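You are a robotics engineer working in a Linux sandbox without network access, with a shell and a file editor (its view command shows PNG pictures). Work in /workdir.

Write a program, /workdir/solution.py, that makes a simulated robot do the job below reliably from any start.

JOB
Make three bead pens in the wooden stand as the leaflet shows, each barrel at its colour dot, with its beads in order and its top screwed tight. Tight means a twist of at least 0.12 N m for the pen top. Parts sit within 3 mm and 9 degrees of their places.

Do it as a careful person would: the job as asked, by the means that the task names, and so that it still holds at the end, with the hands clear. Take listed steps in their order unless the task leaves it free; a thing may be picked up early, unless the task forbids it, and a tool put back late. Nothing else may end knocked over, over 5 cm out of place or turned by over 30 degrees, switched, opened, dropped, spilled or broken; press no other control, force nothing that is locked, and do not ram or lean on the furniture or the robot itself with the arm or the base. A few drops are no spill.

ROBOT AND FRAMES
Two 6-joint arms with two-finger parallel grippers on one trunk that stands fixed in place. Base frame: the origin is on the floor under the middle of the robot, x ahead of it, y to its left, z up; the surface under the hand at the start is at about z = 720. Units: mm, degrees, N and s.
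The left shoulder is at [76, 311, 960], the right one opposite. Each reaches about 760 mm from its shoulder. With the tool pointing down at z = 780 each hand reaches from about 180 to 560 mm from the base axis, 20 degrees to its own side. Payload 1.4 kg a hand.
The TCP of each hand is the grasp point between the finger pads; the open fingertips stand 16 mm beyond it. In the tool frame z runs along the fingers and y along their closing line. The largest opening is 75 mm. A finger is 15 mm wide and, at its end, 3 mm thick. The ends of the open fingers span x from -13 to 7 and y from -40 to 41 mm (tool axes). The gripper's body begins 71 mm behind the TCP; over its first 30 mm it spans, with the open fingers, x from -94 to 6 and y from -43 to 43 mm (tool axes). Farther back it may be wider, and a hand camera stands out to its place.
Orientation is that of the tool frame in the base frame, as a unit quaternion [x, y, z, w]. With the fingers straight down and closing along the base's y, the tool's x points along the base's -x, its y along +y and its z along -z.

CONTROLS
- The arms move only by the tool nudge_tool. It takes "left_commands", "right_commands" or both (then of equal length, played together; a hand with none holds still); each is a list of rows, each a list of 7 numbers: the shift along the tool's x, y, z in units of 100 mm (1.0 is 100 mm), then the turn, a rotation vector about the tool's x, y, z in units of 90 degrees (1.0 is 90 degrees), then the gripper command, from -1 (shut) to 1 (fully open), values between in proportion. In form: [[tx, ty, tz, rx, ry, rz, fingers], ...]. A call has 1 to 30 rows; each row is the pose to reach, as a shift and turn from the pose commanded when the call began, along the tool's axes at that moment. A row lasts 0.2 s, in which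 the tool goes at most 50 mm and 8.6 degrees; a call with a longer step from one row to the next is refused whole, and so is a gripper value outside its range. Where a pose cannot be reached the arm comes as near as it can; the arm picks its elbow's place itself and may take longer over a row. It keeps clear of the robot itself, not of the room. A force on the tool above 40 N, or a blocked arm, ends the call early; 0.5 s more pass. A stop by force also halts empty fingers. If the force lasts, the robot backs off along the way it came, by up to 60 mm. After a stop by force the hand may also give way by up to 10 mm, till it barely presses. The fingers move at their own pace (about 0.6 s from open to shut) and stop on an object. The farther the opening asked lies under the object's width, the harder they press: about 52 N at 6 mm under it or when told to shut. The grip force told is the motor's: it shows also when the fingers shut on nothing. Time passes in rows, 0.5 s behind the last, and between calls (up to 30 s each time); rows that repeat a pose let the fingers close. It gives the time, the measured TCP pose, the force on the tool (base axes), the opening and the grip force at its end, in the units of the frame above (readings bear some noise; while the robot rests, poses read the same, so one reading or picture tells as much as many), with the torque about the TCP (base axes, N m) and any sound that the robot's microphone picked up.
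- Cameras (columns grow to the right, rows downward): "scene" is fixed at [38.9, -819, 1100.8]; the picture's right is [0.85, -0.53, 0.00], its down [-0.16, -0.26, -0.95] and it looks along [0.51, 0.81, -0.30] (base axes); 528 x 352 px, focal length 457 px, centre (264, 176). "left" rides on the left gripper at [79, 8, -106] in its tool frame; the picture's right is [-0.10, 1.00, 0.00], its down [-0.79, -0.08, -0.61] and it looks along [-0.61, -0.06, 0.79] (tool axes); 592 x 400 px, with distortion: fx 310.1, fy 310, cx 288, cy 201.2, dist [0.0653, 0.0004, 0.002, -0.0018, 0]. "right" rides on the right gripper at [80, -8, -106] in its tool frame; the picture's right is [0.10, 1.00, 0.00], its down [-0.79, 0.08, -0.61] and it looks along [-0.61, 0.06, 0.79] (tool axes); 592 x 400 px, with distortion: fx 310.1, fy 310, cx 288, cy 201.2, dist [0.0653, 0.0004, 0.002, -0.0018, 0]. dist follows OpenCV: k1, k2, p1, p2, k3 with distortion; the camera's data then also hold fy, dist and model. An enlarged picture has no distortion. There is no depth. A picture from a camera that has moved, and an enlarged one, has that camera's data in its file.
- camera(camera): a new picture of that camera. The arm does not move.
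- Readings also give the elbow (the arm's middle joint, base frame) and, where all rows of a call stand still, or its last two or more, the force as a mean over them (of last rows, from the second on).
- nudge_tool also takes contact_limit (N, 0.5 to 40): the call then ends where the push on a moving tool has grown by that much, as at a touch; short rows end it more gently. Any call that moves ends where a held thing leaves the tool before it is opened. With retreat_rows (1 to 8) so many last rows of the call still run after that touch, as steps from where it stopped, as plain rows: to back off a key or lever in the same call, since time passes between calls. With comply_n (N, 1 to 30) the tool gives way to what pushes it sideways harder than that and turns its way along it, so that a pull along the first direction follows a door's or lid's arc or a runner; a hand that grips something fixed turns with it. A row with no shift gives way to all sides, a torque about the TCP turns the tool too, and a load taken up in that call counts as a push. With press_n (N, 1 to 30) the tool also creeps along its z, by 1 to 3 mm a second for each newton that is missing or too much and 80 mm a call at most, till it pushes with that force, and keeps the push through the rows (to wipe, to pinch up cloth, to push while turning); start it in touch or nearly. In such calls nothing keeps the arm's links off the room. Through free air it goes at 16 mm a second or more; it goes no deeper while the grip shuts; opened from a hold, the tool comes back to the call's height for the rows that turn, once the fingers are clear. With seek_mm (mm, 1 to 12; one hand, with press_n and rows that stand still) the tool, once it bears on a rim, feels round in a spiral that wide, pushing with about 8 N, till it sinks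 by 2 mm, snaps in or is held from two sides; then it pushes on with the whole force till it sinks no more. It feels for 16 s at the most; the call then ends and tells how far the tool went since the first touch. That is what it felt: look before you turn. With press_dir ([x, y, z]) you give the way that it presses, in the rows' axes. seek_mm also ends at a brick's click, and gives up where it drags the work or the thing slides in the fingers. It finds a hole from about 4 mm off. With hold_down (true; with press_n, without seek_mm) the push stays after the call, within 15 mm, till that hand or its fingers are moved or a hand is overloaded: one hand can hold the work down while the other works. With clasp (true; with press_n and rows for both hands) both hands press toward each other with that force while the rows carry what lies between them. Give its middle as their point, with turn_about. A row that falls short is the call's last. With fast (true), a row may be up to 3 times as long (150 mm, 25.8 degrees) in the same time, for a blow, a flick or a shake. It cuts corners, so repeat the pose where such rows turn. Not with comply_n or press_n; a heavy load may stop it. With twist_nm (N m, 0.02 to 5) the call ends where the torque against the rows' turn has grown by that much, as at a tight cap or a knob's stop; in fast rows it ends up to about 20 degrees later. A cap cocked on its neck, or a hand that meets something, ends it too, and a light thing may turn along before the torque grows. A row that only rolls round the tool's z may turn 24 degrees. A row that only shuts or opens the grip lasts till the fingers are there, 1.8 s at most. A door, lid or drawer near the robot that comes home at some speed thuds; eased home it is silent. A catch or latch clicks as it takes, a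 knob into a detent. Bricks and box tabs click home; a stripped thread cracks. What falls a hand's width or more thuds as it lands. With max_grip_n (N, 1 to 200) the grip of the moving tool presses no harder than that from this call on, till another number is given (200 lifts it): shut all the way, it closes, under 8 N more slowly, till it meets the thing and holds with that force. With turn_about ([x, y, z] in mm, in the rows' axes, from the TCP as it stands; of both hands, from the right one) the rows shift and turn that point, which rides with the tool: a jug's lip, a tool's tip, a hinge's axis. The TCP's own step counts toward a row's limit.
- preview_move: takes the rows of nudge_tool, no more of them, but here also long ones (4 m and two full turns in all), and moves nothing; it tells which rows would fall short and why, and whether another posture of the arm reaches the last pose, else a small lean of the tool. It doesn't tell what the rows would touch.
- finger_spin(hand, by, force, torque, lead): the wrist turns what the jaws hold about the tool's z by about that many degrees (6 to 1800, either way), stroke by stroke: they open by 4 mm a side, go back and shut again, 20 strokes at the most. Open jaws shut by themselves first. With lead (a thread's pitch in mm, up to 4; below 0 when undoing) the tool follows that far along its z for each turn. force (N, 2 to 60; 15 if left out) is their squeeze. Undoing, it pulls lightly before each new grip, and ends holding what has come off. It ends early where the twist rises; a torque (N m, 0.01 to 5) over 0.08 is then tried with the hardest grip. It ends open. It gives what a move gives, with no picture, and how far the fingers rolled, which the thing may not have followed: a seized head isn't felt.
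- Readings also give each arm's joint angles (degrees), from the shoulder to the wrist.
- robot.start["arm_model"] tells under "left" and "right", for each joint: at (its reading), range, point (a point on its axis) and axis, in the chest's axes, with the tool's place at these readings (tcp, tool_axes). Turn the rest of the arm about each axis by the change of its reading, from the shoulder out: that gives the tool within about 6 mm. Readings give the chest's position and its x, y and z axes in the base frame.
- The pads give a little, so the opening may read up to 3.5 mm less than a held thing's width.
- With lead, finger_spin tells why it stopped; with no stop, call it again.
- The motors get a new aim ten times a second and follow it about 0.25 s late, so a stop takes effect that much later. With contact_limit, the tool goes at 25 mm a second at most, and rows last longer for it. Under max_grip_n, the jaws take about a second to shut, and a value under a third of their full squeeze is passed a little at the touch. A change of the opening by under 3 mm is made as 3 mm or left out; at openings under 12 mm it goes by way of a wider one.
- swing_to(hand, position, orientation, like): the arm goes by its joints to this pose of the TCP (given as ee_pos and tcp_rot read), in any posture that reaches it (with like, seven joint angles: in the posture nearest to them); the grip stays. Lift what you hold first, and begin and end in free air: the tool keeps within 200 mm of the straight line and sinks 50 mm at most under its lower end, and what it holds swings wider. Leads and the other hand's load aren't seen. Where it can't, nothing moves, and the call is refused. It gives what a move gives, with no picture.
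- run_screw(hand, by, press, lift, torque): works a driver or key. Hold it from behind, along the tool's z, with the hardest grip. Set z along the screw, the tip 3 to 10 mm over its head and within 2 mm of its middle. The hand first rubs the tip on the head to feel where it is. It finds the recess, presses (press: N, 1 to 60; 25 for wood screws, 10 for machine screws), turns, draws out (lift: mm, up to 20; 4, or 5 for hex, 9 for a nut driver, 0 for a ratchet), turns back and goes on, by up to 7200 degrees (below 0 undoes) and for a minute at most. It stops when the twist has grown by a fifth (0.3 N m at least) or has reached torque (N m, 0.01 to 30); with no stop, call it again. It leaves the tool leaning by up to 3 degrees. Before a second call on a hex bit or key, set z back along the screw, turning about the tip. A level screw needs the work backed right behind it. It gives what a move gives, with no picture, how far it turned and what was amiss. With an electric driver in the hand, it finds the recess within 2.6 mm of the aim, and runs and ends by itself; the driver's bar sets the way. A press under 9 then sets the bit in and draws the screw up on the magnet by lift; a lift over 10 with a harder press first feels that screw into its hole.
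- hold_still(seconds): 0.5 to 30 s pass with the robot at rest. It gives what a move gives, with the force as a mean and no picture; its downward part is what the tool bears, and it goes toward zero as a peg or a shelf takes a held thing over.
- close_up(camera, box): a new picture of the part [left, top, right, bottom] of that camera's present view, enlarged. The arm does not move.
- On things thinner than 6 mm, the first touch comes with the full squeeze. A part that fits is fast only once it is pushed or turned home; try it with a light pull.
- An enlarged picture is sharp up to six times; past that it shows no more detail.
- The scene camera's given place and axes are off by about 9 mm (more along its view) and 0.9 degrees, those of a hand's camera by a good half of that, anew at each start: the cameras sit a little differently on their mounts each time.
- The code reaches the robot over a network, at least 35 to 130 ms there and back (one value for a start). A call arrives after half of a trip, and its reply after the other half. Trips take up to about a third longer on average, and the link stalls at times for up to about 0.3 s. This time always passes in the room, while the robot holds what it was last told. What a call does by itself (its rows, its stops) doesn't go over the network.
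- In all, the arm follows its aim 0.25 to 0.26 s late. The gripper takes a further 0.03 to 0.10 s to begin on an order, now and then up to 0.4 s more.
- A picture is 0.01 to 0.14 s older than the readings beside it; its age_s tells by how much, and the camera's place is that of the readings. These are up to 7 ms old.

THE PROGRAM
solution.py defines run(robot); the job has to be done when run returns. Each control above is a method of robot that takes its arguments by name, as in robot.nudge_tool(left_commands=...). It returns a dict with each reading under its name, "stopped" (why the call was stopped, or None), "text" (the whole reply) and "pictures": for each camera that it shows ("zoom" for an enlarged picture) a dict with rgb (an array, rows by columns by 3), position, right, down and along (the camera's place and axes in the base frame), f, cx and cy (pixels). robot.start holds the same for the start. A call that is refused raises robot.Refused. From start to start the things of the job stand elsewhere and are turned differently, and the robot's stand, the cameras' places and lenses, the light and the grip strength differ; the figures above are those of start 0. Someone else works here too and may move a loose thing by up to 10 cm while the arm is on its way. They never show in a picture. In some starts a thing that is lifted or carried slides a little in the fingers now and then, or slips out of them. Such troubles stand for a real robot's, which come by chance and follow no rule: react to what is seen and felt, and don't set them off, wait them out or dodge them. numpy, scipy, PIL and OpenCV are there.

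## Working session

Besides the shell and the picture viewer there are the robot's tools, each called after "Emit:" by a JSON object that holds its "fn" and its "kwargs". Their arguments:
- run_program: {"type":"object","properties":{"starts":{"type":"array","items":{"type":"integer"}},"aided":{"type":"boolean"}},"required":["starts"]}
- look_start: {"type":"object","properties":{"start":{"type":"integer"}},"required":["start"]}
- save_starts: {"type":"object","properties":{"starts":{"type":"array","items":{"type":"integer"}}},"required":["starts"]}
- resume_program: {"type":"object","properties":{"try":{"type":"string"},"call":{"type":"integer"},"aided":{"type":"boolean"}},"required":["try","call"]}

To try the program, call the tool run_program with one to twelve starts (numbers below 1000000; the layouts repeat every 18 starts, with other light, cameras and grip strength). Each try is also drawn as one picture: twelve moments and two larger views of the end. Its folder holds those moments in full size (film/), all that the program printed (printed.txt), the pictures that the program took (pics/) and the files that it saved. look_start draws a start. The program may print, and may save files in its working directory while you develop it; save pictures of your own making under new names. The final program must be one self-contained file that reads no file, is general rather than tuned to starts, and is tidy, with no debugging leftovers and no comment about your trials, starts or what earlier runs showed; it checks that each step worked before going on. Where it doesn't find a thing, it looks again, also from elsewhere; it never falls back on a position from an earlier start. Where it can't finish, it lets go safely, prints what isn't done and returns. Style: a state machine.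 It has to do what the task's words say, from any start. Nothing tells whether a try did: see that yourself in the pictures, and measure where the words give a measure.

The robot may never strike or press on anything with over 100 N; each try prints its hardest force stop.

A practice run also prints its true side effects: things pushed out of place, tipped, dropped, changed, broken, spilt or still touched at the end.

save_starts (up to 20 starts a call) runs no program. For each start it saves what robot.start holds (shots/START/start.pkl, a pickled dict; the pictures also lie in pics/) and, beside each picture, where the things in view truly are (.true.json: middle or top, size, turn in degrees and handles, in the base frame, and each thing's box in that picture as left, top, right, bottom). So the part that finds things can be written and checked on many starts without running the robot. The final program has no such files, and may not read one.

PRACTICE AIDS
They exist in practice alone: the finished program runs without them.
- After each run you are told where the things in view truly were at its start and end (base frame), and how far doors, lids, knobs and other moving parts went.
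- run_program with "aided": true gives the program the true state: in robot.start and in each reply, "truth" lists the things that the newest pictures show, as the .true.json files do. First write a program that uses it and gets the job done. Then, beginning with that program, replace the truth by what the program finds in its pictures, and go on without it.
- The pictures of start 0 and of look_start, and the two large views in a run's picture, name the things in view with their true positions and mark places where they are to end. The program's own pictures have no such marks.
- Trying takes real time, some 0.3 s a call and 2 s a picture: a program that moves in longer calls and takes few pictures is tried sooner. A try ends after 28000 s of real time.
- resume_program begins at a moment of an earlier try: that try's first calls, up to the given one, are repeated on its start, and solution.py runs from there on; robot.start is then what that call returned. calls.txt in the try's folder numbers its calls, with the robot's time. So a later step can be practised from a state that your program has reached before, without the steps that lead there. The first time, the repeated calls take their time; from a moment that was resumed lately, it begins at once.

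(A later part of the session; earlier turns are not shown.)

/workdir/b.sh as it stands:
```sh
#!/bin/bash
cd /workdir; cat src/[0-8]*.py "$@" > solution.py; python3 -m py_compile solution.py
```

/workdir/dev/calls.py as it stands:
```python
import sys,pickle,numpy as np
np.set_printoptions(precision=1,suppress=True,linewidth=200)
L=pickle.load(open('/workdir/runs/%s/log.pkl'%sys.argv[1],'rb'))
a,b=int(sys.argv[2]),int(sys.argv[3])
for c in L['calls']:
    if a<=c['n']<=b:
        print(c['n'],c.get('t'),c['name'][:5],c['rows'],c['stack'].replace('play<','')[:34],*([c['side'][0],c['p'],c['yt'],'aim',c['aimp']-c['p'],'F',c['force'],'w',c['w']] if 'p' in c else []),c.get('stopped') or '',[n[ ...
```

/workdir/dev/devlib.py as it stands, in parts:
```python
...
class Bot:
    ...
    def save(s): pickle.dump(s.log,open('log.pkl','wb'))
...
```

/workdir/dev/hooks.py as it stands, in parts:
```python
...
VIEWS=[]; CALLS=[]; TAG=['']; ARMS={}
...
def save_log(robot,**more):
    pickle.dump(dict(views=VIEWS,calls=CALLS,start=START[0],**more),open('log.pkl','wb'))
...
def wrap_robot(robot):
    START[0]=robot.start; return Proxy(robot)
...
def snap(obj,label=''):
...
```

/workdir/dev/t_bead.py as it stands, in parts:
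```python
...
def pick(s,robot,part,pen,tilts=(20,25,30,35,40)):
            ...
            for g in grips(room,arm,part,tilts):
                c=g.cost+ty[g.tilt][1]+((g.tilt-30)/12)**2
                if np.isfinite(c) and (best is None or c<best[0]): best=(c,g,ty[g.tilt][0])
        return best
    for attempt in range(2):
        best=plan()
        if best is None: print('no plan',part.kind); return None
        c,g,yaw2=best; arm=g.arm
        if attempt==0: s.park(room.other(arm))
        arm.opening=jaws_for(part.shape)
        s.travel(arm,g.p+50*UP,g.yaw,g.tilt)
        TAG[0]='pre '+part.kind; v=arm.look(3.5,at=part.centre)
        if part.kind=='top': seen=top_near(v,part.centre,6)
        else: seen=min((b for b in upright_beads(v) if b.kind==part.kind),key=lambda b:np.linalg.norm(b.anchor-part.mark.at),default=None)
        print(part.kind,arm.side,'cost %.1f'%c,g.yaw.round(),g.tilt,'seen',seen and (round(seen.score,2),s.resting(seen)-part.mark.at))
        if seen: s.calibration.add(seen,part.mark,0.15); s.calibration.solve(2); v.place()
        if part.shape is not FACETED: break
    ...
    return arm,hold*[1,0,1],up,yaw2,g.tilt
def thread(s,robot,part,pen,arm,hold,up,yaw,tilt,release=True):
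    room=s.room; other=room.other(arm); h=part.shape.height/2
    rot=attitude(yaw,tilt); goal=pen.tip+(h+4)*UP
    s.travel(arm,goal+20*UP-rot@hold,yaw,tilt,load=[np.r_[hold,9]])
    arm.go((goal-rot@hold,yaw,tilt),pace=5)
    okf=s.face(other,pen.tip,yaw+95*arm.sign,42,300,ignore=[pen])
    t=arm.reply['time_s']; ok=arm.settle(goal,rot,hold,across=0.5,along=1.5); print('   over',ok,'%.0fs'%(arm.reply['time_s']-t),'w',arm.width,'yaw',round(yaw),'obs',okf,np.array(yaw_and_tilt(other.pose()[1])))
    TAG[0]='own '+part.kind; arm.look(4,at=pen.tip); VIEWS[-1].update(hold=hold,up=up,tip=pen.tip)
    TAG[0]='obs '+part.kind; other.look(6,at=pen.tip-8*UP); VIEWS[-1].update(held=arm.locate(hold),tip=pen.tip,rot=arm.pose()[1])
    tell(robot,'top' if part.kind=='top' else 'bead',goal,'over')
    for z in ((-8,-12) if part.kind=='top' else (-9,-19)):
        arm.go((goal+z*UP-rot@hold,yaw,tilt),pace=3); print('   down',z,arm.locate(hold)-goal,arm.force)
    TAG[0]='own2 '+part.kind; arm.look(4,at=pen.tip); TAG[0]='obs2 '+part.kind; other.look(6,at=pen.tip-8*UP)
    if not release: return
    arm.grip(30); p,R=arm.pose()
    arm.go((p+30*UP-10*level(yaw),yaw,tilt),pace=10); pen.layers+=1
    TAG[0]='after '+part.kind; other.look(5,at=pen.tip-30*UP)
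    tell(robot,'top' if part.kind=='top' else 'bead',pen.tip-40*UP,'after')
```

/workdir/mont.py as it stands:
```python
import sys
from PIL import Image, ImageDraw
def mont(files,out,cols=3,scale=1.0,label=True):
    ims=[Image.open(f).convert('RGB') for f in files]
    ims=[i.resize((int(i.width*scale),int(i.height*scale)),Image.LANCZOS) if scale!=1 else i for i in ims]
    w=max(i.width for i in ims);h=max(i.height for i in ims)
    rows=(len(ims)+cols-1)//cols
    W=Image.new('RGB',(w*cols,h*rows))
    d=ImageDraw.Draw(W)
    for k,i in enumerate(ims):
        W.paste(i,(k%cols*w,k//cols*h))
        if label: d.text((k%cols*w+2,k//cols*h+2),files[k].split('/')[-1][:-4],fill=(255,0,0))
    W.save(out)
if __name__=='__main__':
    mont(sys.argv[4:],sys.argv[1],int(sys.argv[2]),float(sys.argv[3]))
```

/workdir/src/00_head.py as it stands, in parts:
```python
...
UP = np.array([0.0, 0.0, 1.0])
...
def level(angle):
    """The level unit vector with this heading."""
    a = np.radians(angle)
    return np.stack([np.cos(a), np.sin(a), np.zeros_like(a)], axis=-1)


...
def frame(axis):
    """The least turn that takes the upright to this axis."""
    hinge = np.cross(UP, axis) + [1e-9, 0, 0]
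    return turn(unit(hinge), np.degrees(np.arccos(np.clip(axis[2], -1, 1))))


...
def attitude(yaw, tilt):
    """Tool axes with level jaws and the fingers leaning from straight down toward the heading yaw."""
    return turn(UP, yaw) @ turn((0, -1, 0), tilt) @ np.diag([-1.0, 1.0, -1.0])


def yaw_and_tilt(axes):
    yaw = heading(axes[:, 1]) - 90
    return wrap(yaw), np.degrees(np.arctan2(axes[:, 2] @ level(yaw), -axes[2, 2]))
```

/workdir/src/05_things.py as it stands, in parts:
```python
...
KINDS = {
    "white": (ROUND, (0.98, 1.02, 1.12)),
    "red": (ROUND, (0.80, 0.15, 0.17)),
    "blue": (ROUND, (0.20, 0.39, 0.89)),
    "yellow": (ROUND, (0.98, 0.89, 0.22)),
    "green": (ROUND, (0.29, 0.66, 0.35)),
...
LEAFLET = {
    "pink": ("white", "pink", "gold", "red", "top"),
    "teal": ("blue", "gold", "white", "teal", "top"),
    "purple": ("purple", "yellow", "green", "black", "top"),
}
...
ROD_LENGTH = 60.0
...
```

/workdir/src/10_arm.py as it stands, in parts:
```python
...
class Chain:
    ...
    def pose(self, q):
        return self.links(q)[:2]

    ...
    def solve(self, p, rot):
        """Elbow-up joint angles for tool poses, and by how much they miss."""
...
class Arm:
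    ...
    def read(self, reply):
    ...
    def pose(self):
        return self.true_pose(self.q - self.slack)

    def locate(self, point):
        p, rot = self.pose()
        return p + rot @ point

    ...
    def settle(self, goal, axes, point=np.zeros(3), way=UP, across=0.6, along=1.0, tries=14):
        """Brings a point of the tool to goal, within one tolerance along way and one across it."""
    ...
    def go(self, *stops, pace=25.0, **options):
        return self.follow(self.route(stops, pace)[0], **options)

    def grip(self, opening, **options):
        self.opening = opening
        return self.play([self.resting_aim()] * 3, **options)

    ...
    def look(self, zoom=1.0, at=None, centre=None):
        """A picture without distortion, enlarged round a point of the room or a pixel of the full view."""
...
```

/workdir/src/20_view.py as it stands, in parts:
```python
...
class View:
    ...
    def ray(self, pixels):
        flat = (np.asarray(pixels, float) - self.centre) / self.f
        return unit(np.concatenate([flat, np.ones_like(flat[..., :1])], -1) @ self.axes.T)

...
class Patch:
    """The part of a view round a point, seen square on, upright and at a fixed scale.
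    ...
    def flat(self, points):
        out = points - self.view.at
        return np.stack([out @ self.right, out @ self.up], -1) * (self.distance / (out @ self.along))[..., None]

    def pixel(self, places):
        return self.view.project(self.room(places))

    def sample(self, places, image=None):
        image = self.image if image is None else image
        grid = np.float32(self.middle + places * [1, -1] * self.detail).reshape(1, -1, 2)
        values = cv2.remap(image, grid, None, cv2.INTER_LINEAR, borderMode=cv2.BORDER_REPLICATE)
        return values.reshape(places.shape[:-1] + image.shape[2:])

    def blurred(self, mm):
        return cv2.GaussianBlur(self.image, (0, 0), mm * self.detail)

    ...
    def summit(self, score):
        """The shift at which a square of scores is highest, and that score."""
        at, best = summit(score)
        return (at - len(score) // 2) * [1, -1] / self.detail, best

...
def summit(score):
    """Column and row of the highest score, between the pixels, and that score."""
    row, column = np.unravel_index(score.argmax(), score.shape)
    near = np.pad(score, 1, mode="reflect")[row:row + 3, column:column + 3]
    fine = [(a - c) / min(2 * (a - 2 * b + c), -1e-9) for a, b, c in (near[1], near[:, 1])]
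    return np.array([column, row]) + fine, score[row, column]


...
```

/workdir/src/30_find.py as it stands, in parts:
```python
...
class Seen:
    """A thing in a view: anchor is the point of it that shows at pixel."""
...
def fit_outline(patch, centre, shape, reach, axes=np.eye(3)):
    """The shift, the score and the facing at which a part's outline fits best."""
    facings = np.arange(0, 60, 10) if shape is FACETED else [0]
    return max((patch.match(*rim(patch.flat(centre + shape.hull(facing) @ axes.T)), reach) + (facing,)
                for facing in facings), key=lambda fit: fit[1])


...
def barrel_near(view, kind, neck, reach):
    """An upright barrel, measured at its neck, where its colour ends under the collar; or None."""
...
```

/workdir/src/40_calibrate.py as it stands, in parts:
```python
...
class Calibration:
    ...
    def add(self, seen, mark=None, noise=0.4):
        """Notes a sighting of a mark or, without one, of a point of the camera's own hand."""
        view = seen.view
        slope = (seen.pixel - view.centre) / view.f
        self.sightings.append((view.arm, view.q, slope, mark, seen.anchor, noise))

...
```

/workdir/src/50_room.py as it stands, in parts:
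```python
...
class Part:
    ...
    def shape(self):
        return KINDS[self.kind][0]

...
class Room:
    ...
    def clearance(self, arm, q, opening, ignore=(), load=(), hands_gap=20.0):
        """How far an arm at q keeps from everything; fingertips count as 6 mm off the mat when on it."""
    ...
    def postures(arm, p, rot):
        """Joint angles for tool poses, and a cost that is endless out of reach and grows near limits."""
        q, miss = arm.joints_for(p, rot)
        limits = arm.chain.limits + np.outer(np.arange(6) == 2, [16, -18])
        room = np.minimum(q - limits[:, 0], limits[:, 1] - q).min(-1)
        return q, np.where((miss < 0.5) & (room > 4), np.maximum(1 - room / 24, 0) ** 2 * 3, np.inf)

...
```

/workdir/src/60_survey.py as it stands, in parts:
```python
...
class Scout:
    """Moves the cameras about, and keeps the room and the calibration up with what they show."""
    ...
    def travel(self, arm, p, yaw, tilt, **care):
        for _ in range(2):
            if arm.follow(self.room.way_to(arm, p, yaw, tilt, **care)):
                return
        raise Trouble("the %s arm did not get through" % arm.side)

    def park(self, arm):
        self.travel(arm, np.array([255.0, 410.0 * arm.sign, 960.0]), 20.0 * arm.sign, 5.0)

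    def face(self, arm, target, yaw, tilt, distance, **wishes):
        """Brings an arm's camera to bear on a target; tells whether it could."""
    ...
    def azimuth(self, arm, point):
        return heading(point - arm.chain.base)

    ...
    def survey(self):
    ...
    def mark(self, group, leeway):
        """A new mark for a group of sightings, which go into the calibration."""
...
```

View /workdir/start0/pics/000_scene.png

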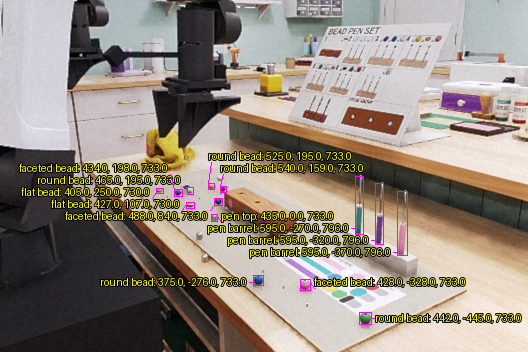

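```bash
cd /workdir; ls start0/pics runs/016_start3 runs/016_start3/pics | head -60; sed -i 's/\[n\[:110\] for n in c.get(.notes.,\[\])\]/[n[:110] for n in c.get("notes",[]) if "allow a turn" not in n]/' dev/calls.py; python3 dev/calls.py 016_start3 52 96
```

```text
runs/016_start3:
calls.txt
film
film.png
log.pkl
pics
printed.txt
snap_52.pkl
snap_96.pkl
solution.py

runs/016_start3/pics:
000_left.json
000_left.png
000_right.json
000_right.png
000_scene.json
000_scene.png
003_zoom.json
003_zoom.png
004_zoom.json
004_zoom.png
008_zoom.json
008_zoom.png
009_zoom.json
009_zoom.png
013_zoom.json
013_zoom.png
014_zoom.json
014_zoom.png
015_zoom.json
015_zoom.png
016_zoom.json
016_zoom.png
018_zoom.json
018_zoom.png
019_zoom.json
019_zoom.png
020_zoom.json
020_zoom.png
023_zoom.json
023_zoom.png
024_zoom.json
024_zoom.png
025_zoom.json
025_zoom.png
027_zoom.json
027_zoom.png
028_zoom.json
028_zoom.png
029_zoom.json
029_zoom.png
032_zoom.json
032_zoom.png
033_zoom.json
033_zoom.png
034_zoom.json
034_zoom.png
038_zoom.json
038_zoom.png
52 None close 0 look<sweep<survey<run<<module>  
53 51.0 nudge 23 follow<travel<put_barrel<run r [ 395.  -381.3  801.3] [14.8 59.3] aim [ 1.8  3.2 -1.2] F [-0.3 -1.   1.4] w 32.6  
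54 None close 0 look<put_barrel<run<<module><_run_  
55 53.4 nudge 8 follow<go<put_barrel<run r [ 440.3 -371.1  792. ] [14.6 60.3] aim [ 6.2 -0.3 -0.8] F [-2.2 -0.3  2.6] w 32.6  
56 54.5 nudge 3 trim<settle<put_barrel<run r [ 440.1 -371.2  791.6] [14.5 60.1] aim [4.1 0.8 1.2] F [-2.2  0.3 -0.3] w 32.6  
57 55.7 nudge 3 grip<put_barrel<run<<module> r [ 440.1 -371.2  791.6] [14.5 60.1] aim [4.2 0.5 1.5] F [-2.   0.   1.9] w 9.2  
58 58.4 nudge 11 follow<go<put_barrel<run r [ 441.9 -371.9  843.1] [14.5 60.4] aim [ 5.4 -1.2  9.4] F [-0.2  1.6 -3. ] w 9.2  
59 64.7 nudge 28 follow<travel<put_barrel<run r [357.6  20.2 847.4] [47.  59.8] aim [4.1 6.1 3.7] F [-2.2 -3.   0.7] w 9.2  
60 66.2 nudge 5 follow<go<put_barrel<run r [359.   21.3 835.4] [47.2 60. ] aim [-0.4 -3.6 -6. ] F [-0.6  0.3  2.9] w 9.2  
61 67.4 nudge 3 trim<settle<put_barrel<run r [359.3  20.9 835.3] [47.1 60. ] aim [ 0.8 -0.1 -0.1] F [-0.2 -0.6 -0.3] w 9.2  
62 70.3 nudge 12 follow<go<put_barrel<run r [364.4  26.8 816.3] [47.1 63.6] aim [ -8.4  -7.9 -25.6] F [-7.7 -8.3 13.6] w 9.2  
63 71.5 nudge 3 grip<put_barrel<run<<module> r [361.   23.2 803.8] [47.1 61.7] aim [1.  3.6 8.5] F [ 0.5  1.  -1.8] w 30.3  
64 73.4 nudge 7 follow<go<put_barrel<run r [330.2  -8.9 817.2] [47.2 60.2] aim [-2.7 -2.   3.3] F [ 2.   1.7 -2.6] w 30.3  
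65 None camer 0 tell<run<<module><_run_code<_run_m  
66 79.2 nudge 25 follow<travel<put_barrel<run r [ 399.5 -257.2  802.8] [-17.5  54.3] aim [ 7.4  0.4 -0.6] F [-1.9 -0.6  1. ] w 30.3  
67 None close 0 look<put_barrel<run<<module><_run_  
68 81.6 nudge 8 follow<go<put_barrel<run r [ 438.5 -270.5  786.3] [-17.4  54.5] aim [ 6.1  0.2 -0.2] F [-1.7 -0.1  1.9] w 30.3  
69 82.7 nudge 3 trim<settle<put_barrel<run r [ 440.3 -271.4  787.7] [-17.6  54.9] aim [1.7 0.4 0. ] F [-1.7  0.7  1.4] w 30.3  
70 84.1 nudge 3 grip<put_barrel<run<<module> r [ 441.2 -269.2  787.8] [-17.1  54.9] aim [ 0.8 -1.7 -0.1] F [-2.3  0.1  0.9] w 9.2  
71 86.8 nudge 11 follow<go<put_barrel<run r [ 440.5 -269.9  838.2] [-17.4  54.9] aim [4.7 2.  9.6] F [-0.1 -0.9 -2.7] w 9.2  
72 90.6 nudge 16 follow<travel<put_barrel<run r [355.9 -50.9 842.5] [39.8 53.7] aim [-3.3  3.2 -2. ] F [0.5 0.3 1.7] w 9.2  
73 91.9 nudge 4 follow<go<put_barrel<run r [357.4 -48.9 832.6] [40.2 54.9] aim [-1.5 -1.5 -4.8] F [0.  0.  1.9] w 9.2  
74 93.1 nudge 3 trim<settle<put_barrel<run r [358.4 -48.8 834.9] [40.  55.3] aim [-0.5  0.5 -1.8] F [-0.4 -0.9 -0.5] w 9.2  
75 94.2 nudge 3 trim<settle<put_barrel<run r [356.4 -51.6 831.9] [39.7 54.2] aim [2.1 3.1 2.4] F [ 0.   0.5 -1.3] w 9.2  
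76 96.0 nudge 6 trim<settle<put_barrel<run r [357.9 -50.3 832.9] [39.7 54.4] aim [1.6 1.6 2.1] F [ 0.5  0.8 -0.6] w 9.2  
77 97.1 nudge 3 trim<settle<put_barrel<run r [359.  -48.8 834.4] [39.8 55. ] aim [0.5 0.4 0.1] F [-0.5  0.5 -1. ] w 9.2  
78 98.3 nudge 3 trim<settle<put_barrel<run r [358.5 -49.4 832.3] [39.8 54.7] aim [0.7 0.6 1.5] F [-1.3  0.2 -0.5] w 9.2  
79 101.2 nudge 12 follow<go<put_barrel<run r [360.6 -45.8 799.4] [40.1 56.1] aim [-4.2 -4.2 -8.8] F [-0.3  0.4  1.9] w 9.2  
80 102.3 nudge 3 grip<put_barrel<run<<module> r [360.1 -46.3 798.6] [40.1 56. ] aim [0.9 0.8 0.4] F [ 0.2 -0.4  0. ] w 30.3  
81 104.3 nudge 7 follow<go<put_barrel<run r [326.5 -74.8 814.2] [39.9 55.8] aim [-2.8 -2.   1.8] F [ 1.5  1.  -2.3] w 30.3  
82 None camer 0 tell<run<<module><_run_code<_run_m  
83 109.7 nudge 23 follow<travel<put_barrel<run r [ 400.4 -320.   802.9] [-1.1 44.6] aim [ 6.7 -0.2  2.4] F [-2.8  0.3  0.8] w 30.3  
84 None close 0 look<put_barrel<run<<module><_run_  
85 112.0 nudge 8 follow<go<put_barrel<run r [ 441.9 -322.3  790.1] [-1.7 45.2] aim [6.1 1.7 0.9] F [-3.1  0.1  1.7] w 30.3  
86 113.8 nudge 6 trim<settle<put_barrel<run r [ 438.5 -320.3  788. ] [-1.3 44.5] aim [6.6 2.8 4. ] F [ 0.1 -0.4 -0.6] w 30.3  
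87 114.9 nudge 3 trim<settle<put_barrel<run r [ 440.  -320.7  789. ] [-1.4 44.9] aim [2.8 1.9 1.5] F [ 0.  -0.4 -1. ] w 30.3  
88 116.1 nudge 3 grip<put_barrel<run<<module> r [ 440.1 -320.3  789.1] [-1.4 45. ] aim [2.8 1.2 1.4] F [-0.1 -0.4  0.2] w 9.5  
89 118.8 nudge 11 follow<go<put_barrel<run r [ 439.1 -321.3  839.5] [-1.5 44.9] aim [5.3 0.  9.7] F [ 0.4 -0.9 -2.5] w 9.5  
90 122.2 nudge 14 follow<travel<put_barrel<run r [ 358.9 -121.3  846.9] [30.9 44.6] aim [-0.9  1.9 -2.2] F [1.  0.3 0.9] w 9.5  
91 123.8 nudge 5 follow<go<put_barrel<run r [ 361.6 -119.4  835.7] [30.9 45.3] aim [-3.7  0.1 -5. ] F [0.8 0.3 1.7] w 9.5  
92 125.5 nudge 6 trim<settle<put_barrel<run r [ 358.8 -119.1  834.1] [31.3 44.7] aim [-4.   1.2 -1.7] F [1.6 0.8 0. ] w 9.5  
93 128.5 nudge 12 follow<go<put_barrel<run r [ 360.8 -118.5  797.9] [31.  45.4] aim [-3.3 -3.4 -6.3] F [0.6 0.3 2.1] w 9.5  
94 129.6 nudge 3 grip<put_barrel<run<<module> r [ 360.7 -118.5  797.8] [31.  45.4] aim [-0.1  0.1 -0.3] F [-0.8 -0.9 -0.6] w 30.3  
95 131.5 nudge 7 follow<go<put_barrel<run r [ 322.9 -141.4  813.9] [31.  45.6] aim [-4.6 -2.1 -0. ] F [ 1.6  2.2 -1.7] w 30.3  
96 None camer 0 tell<run<<module><_run_code<_run_m  
```

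```bash
cd /workdir; ls runs/015_start3/pics | grep png | tail -12; cat runs/015_start3/printed.txt | tail -20; f=$(ls runs/015_start3/pics/*zoom.png | tail -6); python3 mont.py /tmp/m.png 3 0.7 $f
```

```text
71.7 [333.2, -7.7, 825.0] 30.3
time_s: 71.7
left_ee_pos: [254.7, 412.8, 962.1]
left_tcp_rot: [-0.178, 0.983, 0.012, 0.051]
left_force: [0.8, -0.6, -0.7]
left_mean force: [0.44, 0.04, -1.07]
left_ft_torque: [0.02, -0.04, -0.05]
left_grip_width: 75.1
left_grip_force: 0.1
left_joint angles: [-28.8, -6.2, 0.0, 113.8, 66.4, 89.4, -8.3]
left_elbow: [51.9, 296.0, 1222.0]
right_ee_pos: [333.2, -7.7, 825.0]
right_tcp_rot: [-0.339, 0.786, 0.201, 0.476]
right_force: [0.9, 2.4, -2.7]
right_mean force: [1.57, 1.32, -2.34]
right_ft_torque: [0.07, -0.02, 0.01]
right_grip_width: 30.3
right_grip_force: 0.2
right_joint angles: [47.4, 19.8, 0ls: cannot access 'runs/015_start3/pics': No such file or directory
ls: cannot access 'runs/015_start3/pics/*zoom.png': No such file or directory
Traceback (most recent call last):
  File "/workdir/mont.py", line 15, in <module>
    mont(sys.argv[4:],sys.argv[1],int(sys.argv[2]),float(sys.argv[3]))
    ~~~~^^^^^^^^^^^^^^^^^^^^^^^^^^^^^^^^^^^^^^^^^^^^^^^^^^^^^^^^^^^^^^
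  File "/workdir/mont.py", line 6, in mont
    w=max(i.width for i in ims);h=max(i.height for i in ims)
ValueError: max() iterable argument is empty
```

View /tmp/m.png

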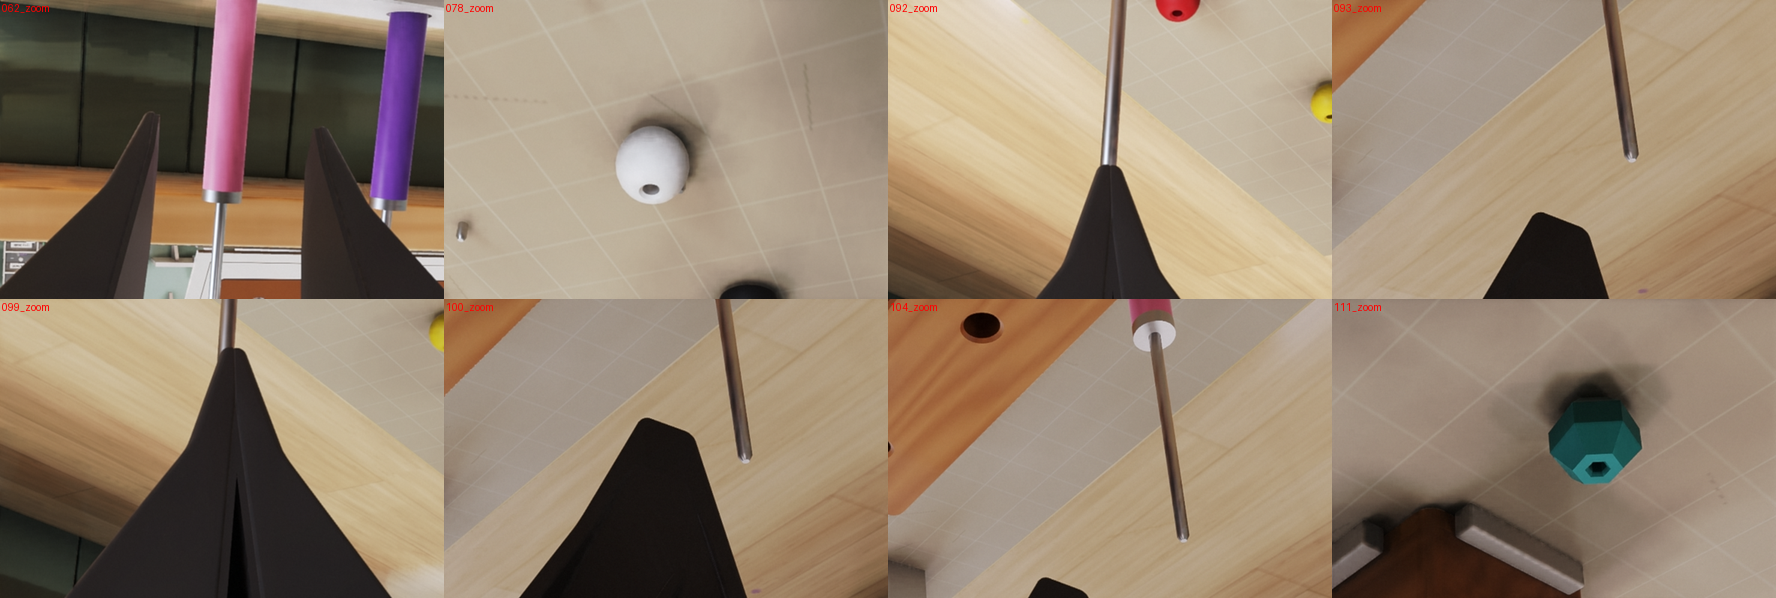

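```bash
cd /workdir; cat >> src/30_find.py <<'EOF'


def rod_near(view, tip, length, reach):
    """The end of an upright rod, measured sideways only, on the length that is bare; or None."""
    patch = Patch(view, tip, (7 + reach, length + 4), detail=8.0)
    across = np.arange(-reach - 3.5, reach + 3.51, 1 / patch.detail)
    heights = patch.flat(tip - np.linspace(2, length, 24)[:, None] * UP)[:, 1]
    image, fits = patch.blurred(0.12), []
    for lean in np.arange(-0.07, 0.071, 0.01) if length > 15 else [0.0]:
        places = np.stack(np.broadcast_arrays(across + lean * heights[:, None], heights[:, None]), -1)
        slope = np.gradient(patch.sample(places, image), axis=1) * patch.detail
        edge = np.sqrt(np.linalg.norm(np.median(slope, 0), axis=-1))
        template = np.interp(np.abs(np.arange(-28, 29)), [0, 9, 12, 15, 18, 28], [0, 0, 1, 0, -0.15, -0.15])
        (column, _), score = summit(np.correlate(edge, template / 6)[None])
        fits.append((score, column / patch.detail - reach))
    score, offset = max(fits)
    return Seen("rod", view, patch.pixel(np.array([offset, 0])), tip, score) if score > 0.15 else None
EOF
cat > dev/t_barrel0.py <<'EOF'
def put_barrel(s,robot,pen):
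    room=s.room; arm=s.arms[1]; other=s.arms[0]
    barrel=[b for b in room.barrels if b.kind==pen.colour][0]
    drop=15.
    best=None
    for tilt in (45,50,55,60):
        for swing in (0,-10,10,-20,20):
            at=barrel.mark.at-drop*UP; yaw=s.azimuth(arm,at)*0.5+swing; to=pen.neck-drop*UP; yaw2=s.azimuth(arm,to)
            q,c=room.postures(arm,np.array([at,at+50*UP,to+15*UP,to+45*UP]),attitude(np.array([yaw,yaw,yaw2,yaw2]),tilt))
            if np.isfinite(c).all():
                gap=room.clearance(arm,q[:1],30,(barrel,))[0]; gap2=room.clearance(arm,q[2:3],30,(barrel,))[0]
                cost=c.sum()+max(0,15-gap)+max(0,12-gap2)+abs(swing)/20+abs(tilt-45)/10
                if best is None or cost<best[0]: best=(cost,tilt,yaw,yaw2,gap,gap2)
    _,tilt,yaw,yaw2,g1,g2=best
    rot=attitude(yaw,tilt); arm.opening=32
    at=barrel.mark.at-drop*UP
    s.travel(arm,at-40*level(yaw)+15*UP,yaw,tilt)
    TAG[0]='pre'; v=arm.look(3,at=barrel.mark.at-10*UP)
    seen=barrel_near(v,barrel.kind,barrel.mark.at,6)
    if seen: s.calibration.add(seen,barrel.mark,0.3); s.calibration.solve(2)
    at=barrel.mark.at-drop*UP
    arm.go((at,yaw,tilt),pace=8); ok=arm.settle(at,rot,across=1.0,along=2)
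    p,R=arm.pose(); neck=R.T@(barrel.mark.at-p); up=R.T@UP
    arm.grip(0)
    room.barrels.remove(barrel)
    arm.go((p+50*UP,yaw,tilt),pace=6)
    load=[np.r_[neck+k*up,5] for k in range(-75,64,10)]
    rot=attitude(yaw2,tilt); foot=neck-77*up
    goal=pen.socket.at+5*UP
    s.travel(arm,goal+15*UP-rot@foot,yaw2,tilt,load=load)
    arm.go((goal-rot@foot,yaw2,tilt),pace=6)
    ok=arm.settle(goal,rot,foot,across=0.7,along=2)
    arm.go((goal-22*UP-rot@foot,yaw2,tilt),pace=3); d=arm.locate(foot)-goal; F=arm.force
    arm.grip(16); arm.grip(30); p,R=arm.pose()
    arm.go((p-35*level(yaw2),yaw2,tilt),pace=10); pen.seated=True
    TAG[0]='seated'; v=arm.look(2,at=pen.neck+20*UP); seen=barrel_near(v,pen.colour,pen.neck,8)
    print(pen.colour,'tilt',tilt,'down',d,'F',F,'seen',seen and Patch(v,pen.neck).flat(v.at+v.ray(seen.pixel)*100))
EOF
python3 - <<'EOF'
import re
t=open('/workdir/dev/t_bead.py').read()
t=t[:t.index('def thread')]
t=t.replace("if attempt==0: s.park(room.other(arm))","s.park(room.other(arm))")
t+='''def crossing(rays):
    A=sum(np.eye(3)-np.outer(d,d) for o,d in rays); b=sum((np.eye(3)-np.outer(d,d))@o for o,d in rays)
    return np.linalg.solve(A,b)
def measure(s,part,pen,arm,hold,up,tag):
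    other=s.room.other(arm); p,R=arm.pose(); c=p+R@hold
    bare=ROD_LENGTH-sum(KINDS[k][0].height for k in LEAFLET[pen.colour][:pen.layers])
    rods=[];beads=[];sc=[]
    for a,zoom in ((arm,3.5),(other,6)):
        TAG[0]=tag+(' own ' if a is arm else ' obs ')+part.kind; v=a.look(zoom,at=pen.tip)
        VIEWS[-1].update(hold=hold,up=up,tip=pen.tip,p=p,R=R,bare=bare,kind=part.kind,jaws=arm.width)
        r=rod_near(v,pen.tip,min(bare-4,35),6)
        patch=Patch(v,c,detail=6.); shift,score,_=fit_outline(patch,c,part.shape,5,frame(R@up))
        beads.append((v.at,v.ray(patch.pixel(shift)))); sc+=[r and round(r.score,2),round(score,2)]
        if r: rods.append(np.r_[patch.right,patch.right@(v.at+v.ray(r.pixel)*np.linalg.norm(pen.tip-v.at))])
    bead=crossing(beads)
    tip=np.r_[np.linalg.solve(np.array(rods)[:,:2],np.array(rods)[:,3]),pen.tip[2]] if len(rods)==2 else pen.tip
    print('   ',tag,'tip',tip-pen.tip,'bead',R.T@(bead-c),'rel',bead-tip,sc)
    return tip,R.T@(bead-p)
def thread(s,robot,part,pen,arm,hold,up,yaw,tilt,release=True):
    room=s.room; other=room.other(arm); h=part.shape.height/2
    rot=attitude(yaw,tilt); goal=pen.tip+(h+7)*UP
    s.travel(arm,goal+20*UP-rot@hold,yaw,tilt,load=[np.r_[hold,9]])
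    arm.go((goal-rot@hold,yaw,tilt),pace=5)
    okf=s.face(other,pen.tip,yaw+95*arm.sign,48,260,ignore=[pen])
    tip,hold=measure(s,part,pen,arm,hold,up,'a')
    goal=tip+(h+2)*UP
    t=arm.reply['time_s']; ok=arm.settle(goal,rot,hold,across=0.5,along=1.0); print('   over',ok,'%.0fs'%(arm.reply['time_s']-t),'w',arm.width,'yaw',round(yaw),'obs',okf,np.array(yaw_and_tilt(other.pose()[1])))
    measure(s,part,pen,arm,hold,up,'b')
    if not release: return tip,hold
    arm.go((goal-12*UP-rot@hold,yaw,tilt),pace=2); print('   down',arm.locate(hold)-goal,arm.force)
    measure(s,part,pen,arm,hold,up,'c')
    arm.grip(30); p,R=arm.pose()
    arm.go((p+25*UP-15*level(yaw),yaw,tilt),pace=10); pen.layers+=1
    TAG[0]='after '+part.kind; other.look(4,at=pen.tip-30*UP)
'''
open('/workdir/dev/t_bead.py','w').write(t)
EOF
cat > dev/r1.py <<'EOF'
def run(robot):
    robot=wrap_robot(robot); s=Scout(robot)
    try:
        s.survey(); del VIEWS[:]; snap(s,'surveyed')
        for pen in s.room.pens: put_barrel(s,robot,pen)
        snap(s,'barrels')
        pen=s.room.pens[2]
        for kind in LEAFLET[pen.colour][:4]:
            part=next((p for p in s.room.parts if p.kind==kind),None)
            if part is None: print('no',kind); continue
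            r=pick(s,robot,part,pen)
            if r: thread(s,robot,part,pen,*r)
        snap(s,'beads')
    finally:
        save_log(robot)
EOF
./b.sh dev/hooks.py dev/t_barrel0.py dev/t_bead.py dev/r1.py
```

```text
(no output)
```

Emit:
{"fn": "run_program", "kwargs": {"starts": [0,15]}}

```text
start 0: the program ran to its end; ended at 322 s after 212 calls; force stops 0; side effects: none; picture: runs/017_start0/film.png
truly, at the start (base frame, mm): pen barrel middle [595.0, -370.0, 796.0], turned -90.0 degrees; round bead middle [465.0, 195.0, 733.0], turned -90.0 degrees; faceted bead middle [428.0, -328.0, 733.0], turned 148.0 degrees; flat bead middle [405.0, 250.0, 730.0], turned -90.0 degrees; round bead middle [540.0, 159.0, 733.0], turned -65.0 degrees; pen barrel middle [595.0, -270.0, 796.0], turned -90.0 degrees; round bead middle [375.0, -276.0, 733.0], turned -122.0 degrees; flat bead middle [427.0, 107.0, 730.0], turned 34.0 degrees; round bead middle [575.0, 245.0, 733.0], turned -3.0 degrees; faceted bead middle [488.0, 84.0, 733.0], turned -115.0 degrees; pen barrel middle [595.0, -320.0, 796.0], turned -90.0 degrees; faceted bead middle [434.0, 198.0, 733.0], turned -176.0 degrees; round bead middle [525.0, 195.0, 733.0], turned -90.0 degrees; round bead middle [442.0, -445.0, 733.0], turned -83.0 degrees; flat bead middle [473.0, 233.0, 730.0], turned 78.0 degrees; pen top middle [435.0, 0.0, 733.0], turned 177.0 degrees
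truly, at the end (base frame, mm): pen barrel middle [515.0, 21.0, 802.0], turned -74.0 degrees; round bead middle [465.0, 195.0, 733.0], turned -90.0 degrees; faceted bead middle [428.0, -328.0, 733.0], turned 148.0 degrees; flat bead middle [405.0, 250.0, 730.0], turned -90.0 degrees; round bead middle [540.0, 159.0, 733.0], turned -65.0 degrees; pen barrel middle [515.0, -49.0, 802.0], turned -42.0 degrees; round bead middle [375.0, -276.0, 733.0], turned -122.0 degrees; flat bead middle [427.0, 107.0, 730.0], turned 34.0 degrees; round bead middle [575.0, 245.0, 733.0], turned -3.0 degrees; faceted bead middle [488.0, 84.0, 733.0], turned -115.0 degrees; pen barrel middle [517.0, -118.0, 802.0], turned -75.0 degrees; faceted bead middle [560.0, -9.0, 733.0], turned -7.0 degrees; round bead middle [834.0, 8.0, 727.0], turned -137.0 degrees; round bead middle [631.0, -187.0, 733.0], turned 149.0 degrees; flat bead middle [504.0, 235.0, 730.0], turned 20.0 degrees; pen top middle [435.0, 0.0, 733.0], turned 177.0 degrees
yaw 22 obs True [-73.15  48.1 ]
    b tip [ 4.6  -1.31  0.  ] bead [-0.01 -0.06  0.05] rel [-0.03  0.4   8.44] [np.float64(0.8), np.float32(0.51), np.float64(0.71), np.float32(0.34)]
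   down [ 3.55  4.04 -5.89] [-1.2 -0.4  3.9]
    c tip [ 5.17 -0.37  0.  ] bead [-0.24 -0.25 -0.09] rel [3.54 3.43 3.32] [np.float64(0.73), np.float32(0.49), np.float64(0.35), np.float32(0.33)]
yellow left cost 0.7 -13.0 40 seen (np.float64(0.75), array([ 0.95, -0.78,  0.13]))
   settle True 3s hold [ 0.48  0.14 12.12] moved [-0.02 -0.09 -0.  ] w 13.7
    a tip [-2.73 -5.85  0.  ] bead [-1.4  -0.09  3.85] rel [ 5.88  1.58 16.67] [np.float64(0.97), np.float32(0.6), np.float64(1.22), np.float32(0.54)]
   over True 10s w 13.3 yaw -43 obs True [51.96 47.6 ]
    b tip [-2.98 -5.42  0.  ] bead [ 0.3  -0.23  0.12] rel [ 0.1  -0.68  8.85] [np.float64(0.99), np.float32(0.65), np.float64(1.1), np.float32(0.54)]
   down [ 7.66 -2.06 -4.52] [ 5.  -3.4  2.4]
    c tip [ 1.15 -6.88  0.  ] bead [ 0.62 -0.39 -0.34] rel [ 3.01 -0.85  4.31] [np.float64(0.87), np.float32(0.61), np.float64(0.37), np.float32(0.5)]
green right cost 0.0 -21.0 30 seen (np.float64(0.75), array([-0.82, -0.53, -0.  ]))
   settle True 4s hold [ 1.29  0.22 11.49] moved [ 0.12 -0.05  0.08] w 13.7
    a tip [-3.4   2.45  0.  ] bead [-0.6   0.03  1.96] rel [ 6.12 -0.55 15.74] [np.float64(0.94), np.float32(0.62), np.float64(0.69), np.float32(0.48)]
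   over True 13s w 13.7 yaw 22 obs True [-72.84  47.75]
    b tip [-3.84  2.7   0.  ] bead [-0.41 -0.13  0.22] rel [ 1.18 -0.16  9.09] [np.float64(0.92), np.float32(0.64), np.float64(0.72), np.float32(0.47)]
   down [ 8.55  0.41 -5.24] [1.1 0.3 3.3]
    c tip [4.52 5.77 0.  ] bead [-0.37 -0.05  0.01] rel [ 0.95 -2.85  3.95] [np.float64(0.85), np.float32(0.63), np.float64(1.04), np.float32(0.44)]
black left cost 0.7 -9.0 40 seen (np.float64(0.64), array([ 0.45, -0.39, -0.07]))
   settle True 6s hold [ 2.7   0.05 13.97] moved [ 0.12 -0.11  0.08] w 0.0
    a tip [0.05 4.21 0.  ] bead [ 3.91  5.54 -3.02] rel [-0.42  1.73 11.94] [np.float64(0.96), np.float32(0.26), np.float64(1.08), np.float32(0.25)]
   over True 11s w 0.0 yaw -43 obs True [51.45 47.3 ]
    b tip [-0.43  3.84  0.  ] bead [0.05 1.33 0.6 ] rel [1.46 1.16 5.61] [np.float64(0.84), np.float32(0.3), np.float64(1.06), np.float32(0.24)]
   down [  1.41   1.68 -11.75] [-0.5  2.2  0.4]
    c tip [0. 0. 0.] bead [-1.62  0.28 -0.37] rel [ 2.38  5.42 -4.43] [np.float64(0.44), np.float32(0.27), None, np.float32(0.26)]
snap 212 beads

start 15: the program ran to its end; ended at 342 s after 219 calls; force stops 0; side effects: none; picture: runs/017_start15/film.png
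truly, at the start (base frame, mm): pen barrel middle [645.0, -270.0, 796.0], turned -90.0 degrees; round bead middle [492.0, 311.0, 733.0], turned -36.0 degrees; faceted bead middle [452.0, -251.0, 733.0], turned -105.0 degrees; flat bead middle [456.0, 385.0, 730.0], turned -131.0 degrees; round bead middle [619.0, 206.0, 733.0], turned 37.0 degrees; pen barrel middle [645.0, -170.0, 796.0], turned -90.0 degrees; round bead middle [416.0, -194.0, 733.0], turned -42.0 degrees; flat bead middle [455.0, 240.0, 730.0], turned -90.0 degrees; round bead middle [623.0, 339.0, 733.0], turned 72.0 degrees; faceted bead middle [491.0, 266.0, 733.0], turned -67.0 degrees; pen barrel middle [645.0, -220.0, 796.0], turned -90.0 degrees; faceted bead middle [455.0, 295.0, 733.0], turned -90.0 degrees; round bead middle [565.0, 324.0, 733.0], turned 37.0 degrees; round bead middle [464.0, -361.0, 733.0], turned 148.0 degrees; flat bead middle [521.0, 369.0, 730.0], turned -139.0 degrees; pen top middle [421.0, 86.0, 733.0], turned 73.0 degrees
truly, at the end (base frame, mm): pen barrel middle [565.0, 120.0, 802.0], turned -78.0 degrees; round bead middle [492.0, 311.0, 733.0], turned -36.0 degrees; flat bead middle [456.0, 385.0, 730.0], turned -131.0 degrees; round bead middle [619.0, 206.0, 733.0], turned 37.0 degrees; pen barrel middle [566.0, 50.0, 802.0], turned -36.0 degrees; flat bead middle [455.0, 240.0, 730.0], turned -90.0 degrees; round bead middle [623.0, 339.0, 733.0], turned 72.0 degrees; faceted bead middle [491.0, 266.0, 733.0], turned -67.0 degrees; pen barrel middle [565.0, -20.0, 802.0], turned -58.0 degrees; faceted bead middle [565.0, -20.0, 823.0], turned -103.0 degrees; round bead middle [565.0, -20.0, 837.0], turned -2.0 degrees; flat bead middle [533.0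, 368.0, 730.0], turned -163.0 degrees; pen top middle [421.0, 86.0, 733.0], turned 73.0 degrees; pen top middle [469.0, 55.0, 733.0], turned -33.0 degrees; pen stand middle [565.0, 50.0, 746.0], turned -90.0 degrees; project board middle [545.0, 50.0, 738.0], turned -90.0 degrees
31 obs True [63.03 47.59]
    b tip [ 3.1  -0.64  0.  ] bead [ 0.71 -0.33  0.19] rel [-0.13 -0.3   6.19] [np.float64(0.83), np.float32(0.62), np.float64(1.13), np.float32(0.43)]
   down [-1.27 -1.07 -8.05] [-0.9  1.3  1.6]
    c tip [ 2.52 -1.37  0.  ] bead [ 0.75 -0.08  0.06] rel [-0.42 -0.53  0.47] [np.float64(0.78), np.float32(0.62), np.float64(1.13), np.float32(0.43)]
yellow left cost 0.2 3.0 35 seen (np.float64(0.69), array([-1.16, -2.  , -0.02]))
   settle True 8s hold [ 1.29 -0.24 12.1 ] moved [0. 0. 0.] w 13.1
    a tip [ 3.98 -1.58  0.  ] bead [-0.1   0.22  4.33] rel [-0.56 -0.18 17.38] [np.float64(0.81), np.float32(0.55), np.float64(1.05), np.float32(0.55)]
   over True 9s w 12.9 yaw -31 obs True [63.37 47.74]
    b tip [ 3.93 -1.27  0.  ] bead [ 0.04  0.23 -0.5 ] rel [0.05 0.2  9.34] [np.float64(0.85), np.float32(0.61), np.float64(1.11), np.float32(0.55)]
   down [ 0.42 -0.63 -7.54] [ 2.2 -1.   0.7]
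    c tip [ 4.28 -1.93  0.  ] bead [-0.26  0.06 -0.68] rel [-0.01 -0.15  2.17] [np.float64(0.78), np.float32(0.61), np.float64(1.08), np.float32(0.52)]
green right cost 0.2 -7.0 35 seen (np.float64(0.74), array([ 1.19, -0.16,  0.  ]))
   settle True 8s hold [ 0.91 -0.13 11.85] moved [ 0.05 -0.24  0.05] w 13.4
    a tip [ 2.42 -3.45  0.  ] bead [ 1.83 -0.18  0.21] rel [-5.05  3.35 13.41] [np.float64(0.89), np.float32(0.62), np.float64(1.38), np.float32(0.48)]
   over True 10s w 13.4 yaw 29 obs True [-65.25  47.5 ]
    b tip [ 2.22 -3.34  0.  ] bead [-0.34 -0.02 -0.32] rel [-0.05  0.09  9.89] [np.float64(0.95), np.float32(0.59), np.float64(1.38), np.float32(0.48)]
   down [ 0.46  5.58 -4.9 ] [-0.2  0.7  3. ]
    c tip [5.19 0.06 0.  ] bead [-0.77 -0.06 -0.61] rel [-2.05  2.14  5.05] [np.float64(0.78), np.float32(0.47), np.float64(1.17), np.float32(0.46)]
black left cost 0.3 9.0 35 seen (np.float64(0.67), array([-0.62,  0.45, -0.07]))
   settle True 3s hold [ 2.9   0.1  13.84] moved [0.09 0.01 0.04] w 0.0
    a tip [0.4  2.06 0.  ] bead [-0.26 -3.11  1.61] rel [ 0.32 -5.58 15.34] [np.float64(0.61), np.float32(0.26), np.float64(1.18), np.float32(0.23)]
   over True 13s w 0.0 yaw -31 obs True [63.39 47.26]
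    b tip [2.85 0.82 0.  ] bead [-1.2  -2.44  4.67] rel [-0.24 -2.59  2.82] [np.float64(0.53), np.float32(0.24), np.float64(0.94), np.float32(0.35)]
   down [ 4.22 -4.1  -0.51] [ 5.4 -3.2  4.3]
    c tip [ 5.33 -2.77  0.  ] bead [0.44 3.43 6.44] rel [4.09 1.86 0.09] [np.float64(0.66), np.float32(0.23), np.float64(0.39), np.float32(0.33)]
snap 219 beads
```

```bash
cd /workdir; head -8 runs/017_start0/printed.txt; head -8 runs/017_start15/printed.txt; cat > dev/pics.py <<'EOF'
import sys,pickle,glob,os,re
sys.path.insert(0,'/workdir')
from PIL import Image,ImageDraw
run,pat=sys.argv[1],sys.argv[2]; cols=int(sys.argv[3]) if len(sys.argv)>3 else 4; sc=float(sys.argv[4]) if len(sys.argv)>4 else 0.6
L=pickle.load(open('/workdir/runs/%s/log.pkl'%run,'rb'))
files=sorted(glob.glob('/workdir/runs/%s/pics/*_zoom.png'%run),key=lambda f:int(os.path.basename(f).split('_')[0]))[-len(L['views']):]
it=[(f,v) for f,v in zip(files,L['views']) if re.search(pat,'%d %s'%(v['call'],v['tag']))]
w,h=int(592*sc),int(400*sc); W=Image.new('RGB',(w*min(cols,len(it)),h*((len(it)+cols-1)//cols))); d=ImageDraw.Draw(W)
for k,(f,v) in enumerate(it):
    W.paste(Image.open(f).convert('RGB').rotate(180).resize((w,h),Image.LANCZOS),(k%cols*w,k//cols*h)); d.text((k%cols*w+2,k//cols*h+2),'%d %s %s'%(v['call'],v['side'][0],v['tag']),fill=(255,0,0))
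W.save('/tmp/m.png'); print(len(it))
EOF
python3 dev/pics.py 017_start15 ' (pre [gb]|[bc] o.. (pu|gr|ye)|after)' 5 0.55
```

```text
snap 52 surveyed
pink tilt 55 down [  1.17  -0.33 -15.62] F [-2.6 -0.7  6.7] seen [0.33 2.38]
teal tilt 60 down [  0.73   0.85 -20.88] F [-0.6 -0.5  2.2] seen [0.64 2.33]
purple tilt 45 down [  0.77   0.18 -19.69] F [0.1 0.2 0.6] seen [1.62 2.58]
snap 100 barrels
purple right cost 0.3 39.0 35 seen (np.float64(0.61), array([-1.52, -1.06, -0.  ]))
   settle True 6s hold [ 0.85 -0.37 11.82] moved [0.12 0.18 0.1 ] w 14.8
    a tip [ 4.94 -0.8   0.  ] bead [0.28 0.29 0.64] rel [-4.47  0.3  12.11] [np.float64(0.84), np.float32(0.53), np.float64(0.7), np.float32(0.38)]
snap 52 surveyed
pink tilt 60 down [ -0.47   3.31 -16.54] F [-0.7  0.3  2.8] seen [-2.96  1.44]
teal tilt 60 down [  1.58   4.01 -14.47] F [-0.8 -0.4  2.4] seen [-1.65  1.28]
purple tilt 45 down [ 3.17  1.92 -2.53] F [-4.2 -1.6  8.9] seen [-1.21  2.9 ]
snap 100 barrels
purple left cost 0.4 339.0 35 seen (np.float64(0.52), array([ 1.36, -0.22, -0.03]))
   settle True 3s hold [ 1.17 -0.08 11.9 ] moved [ 0.   -0.06 -0.01] w 16.8
    a tip [ 3.91 -1.07  0.  ] bead [ 0.57 -0.13  2.53] rel [-4.24 -0.85 12.59] [np.float64(0.83), np.float32(0.68), np.float64(1.16), np.float32(0.44)]
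18
```

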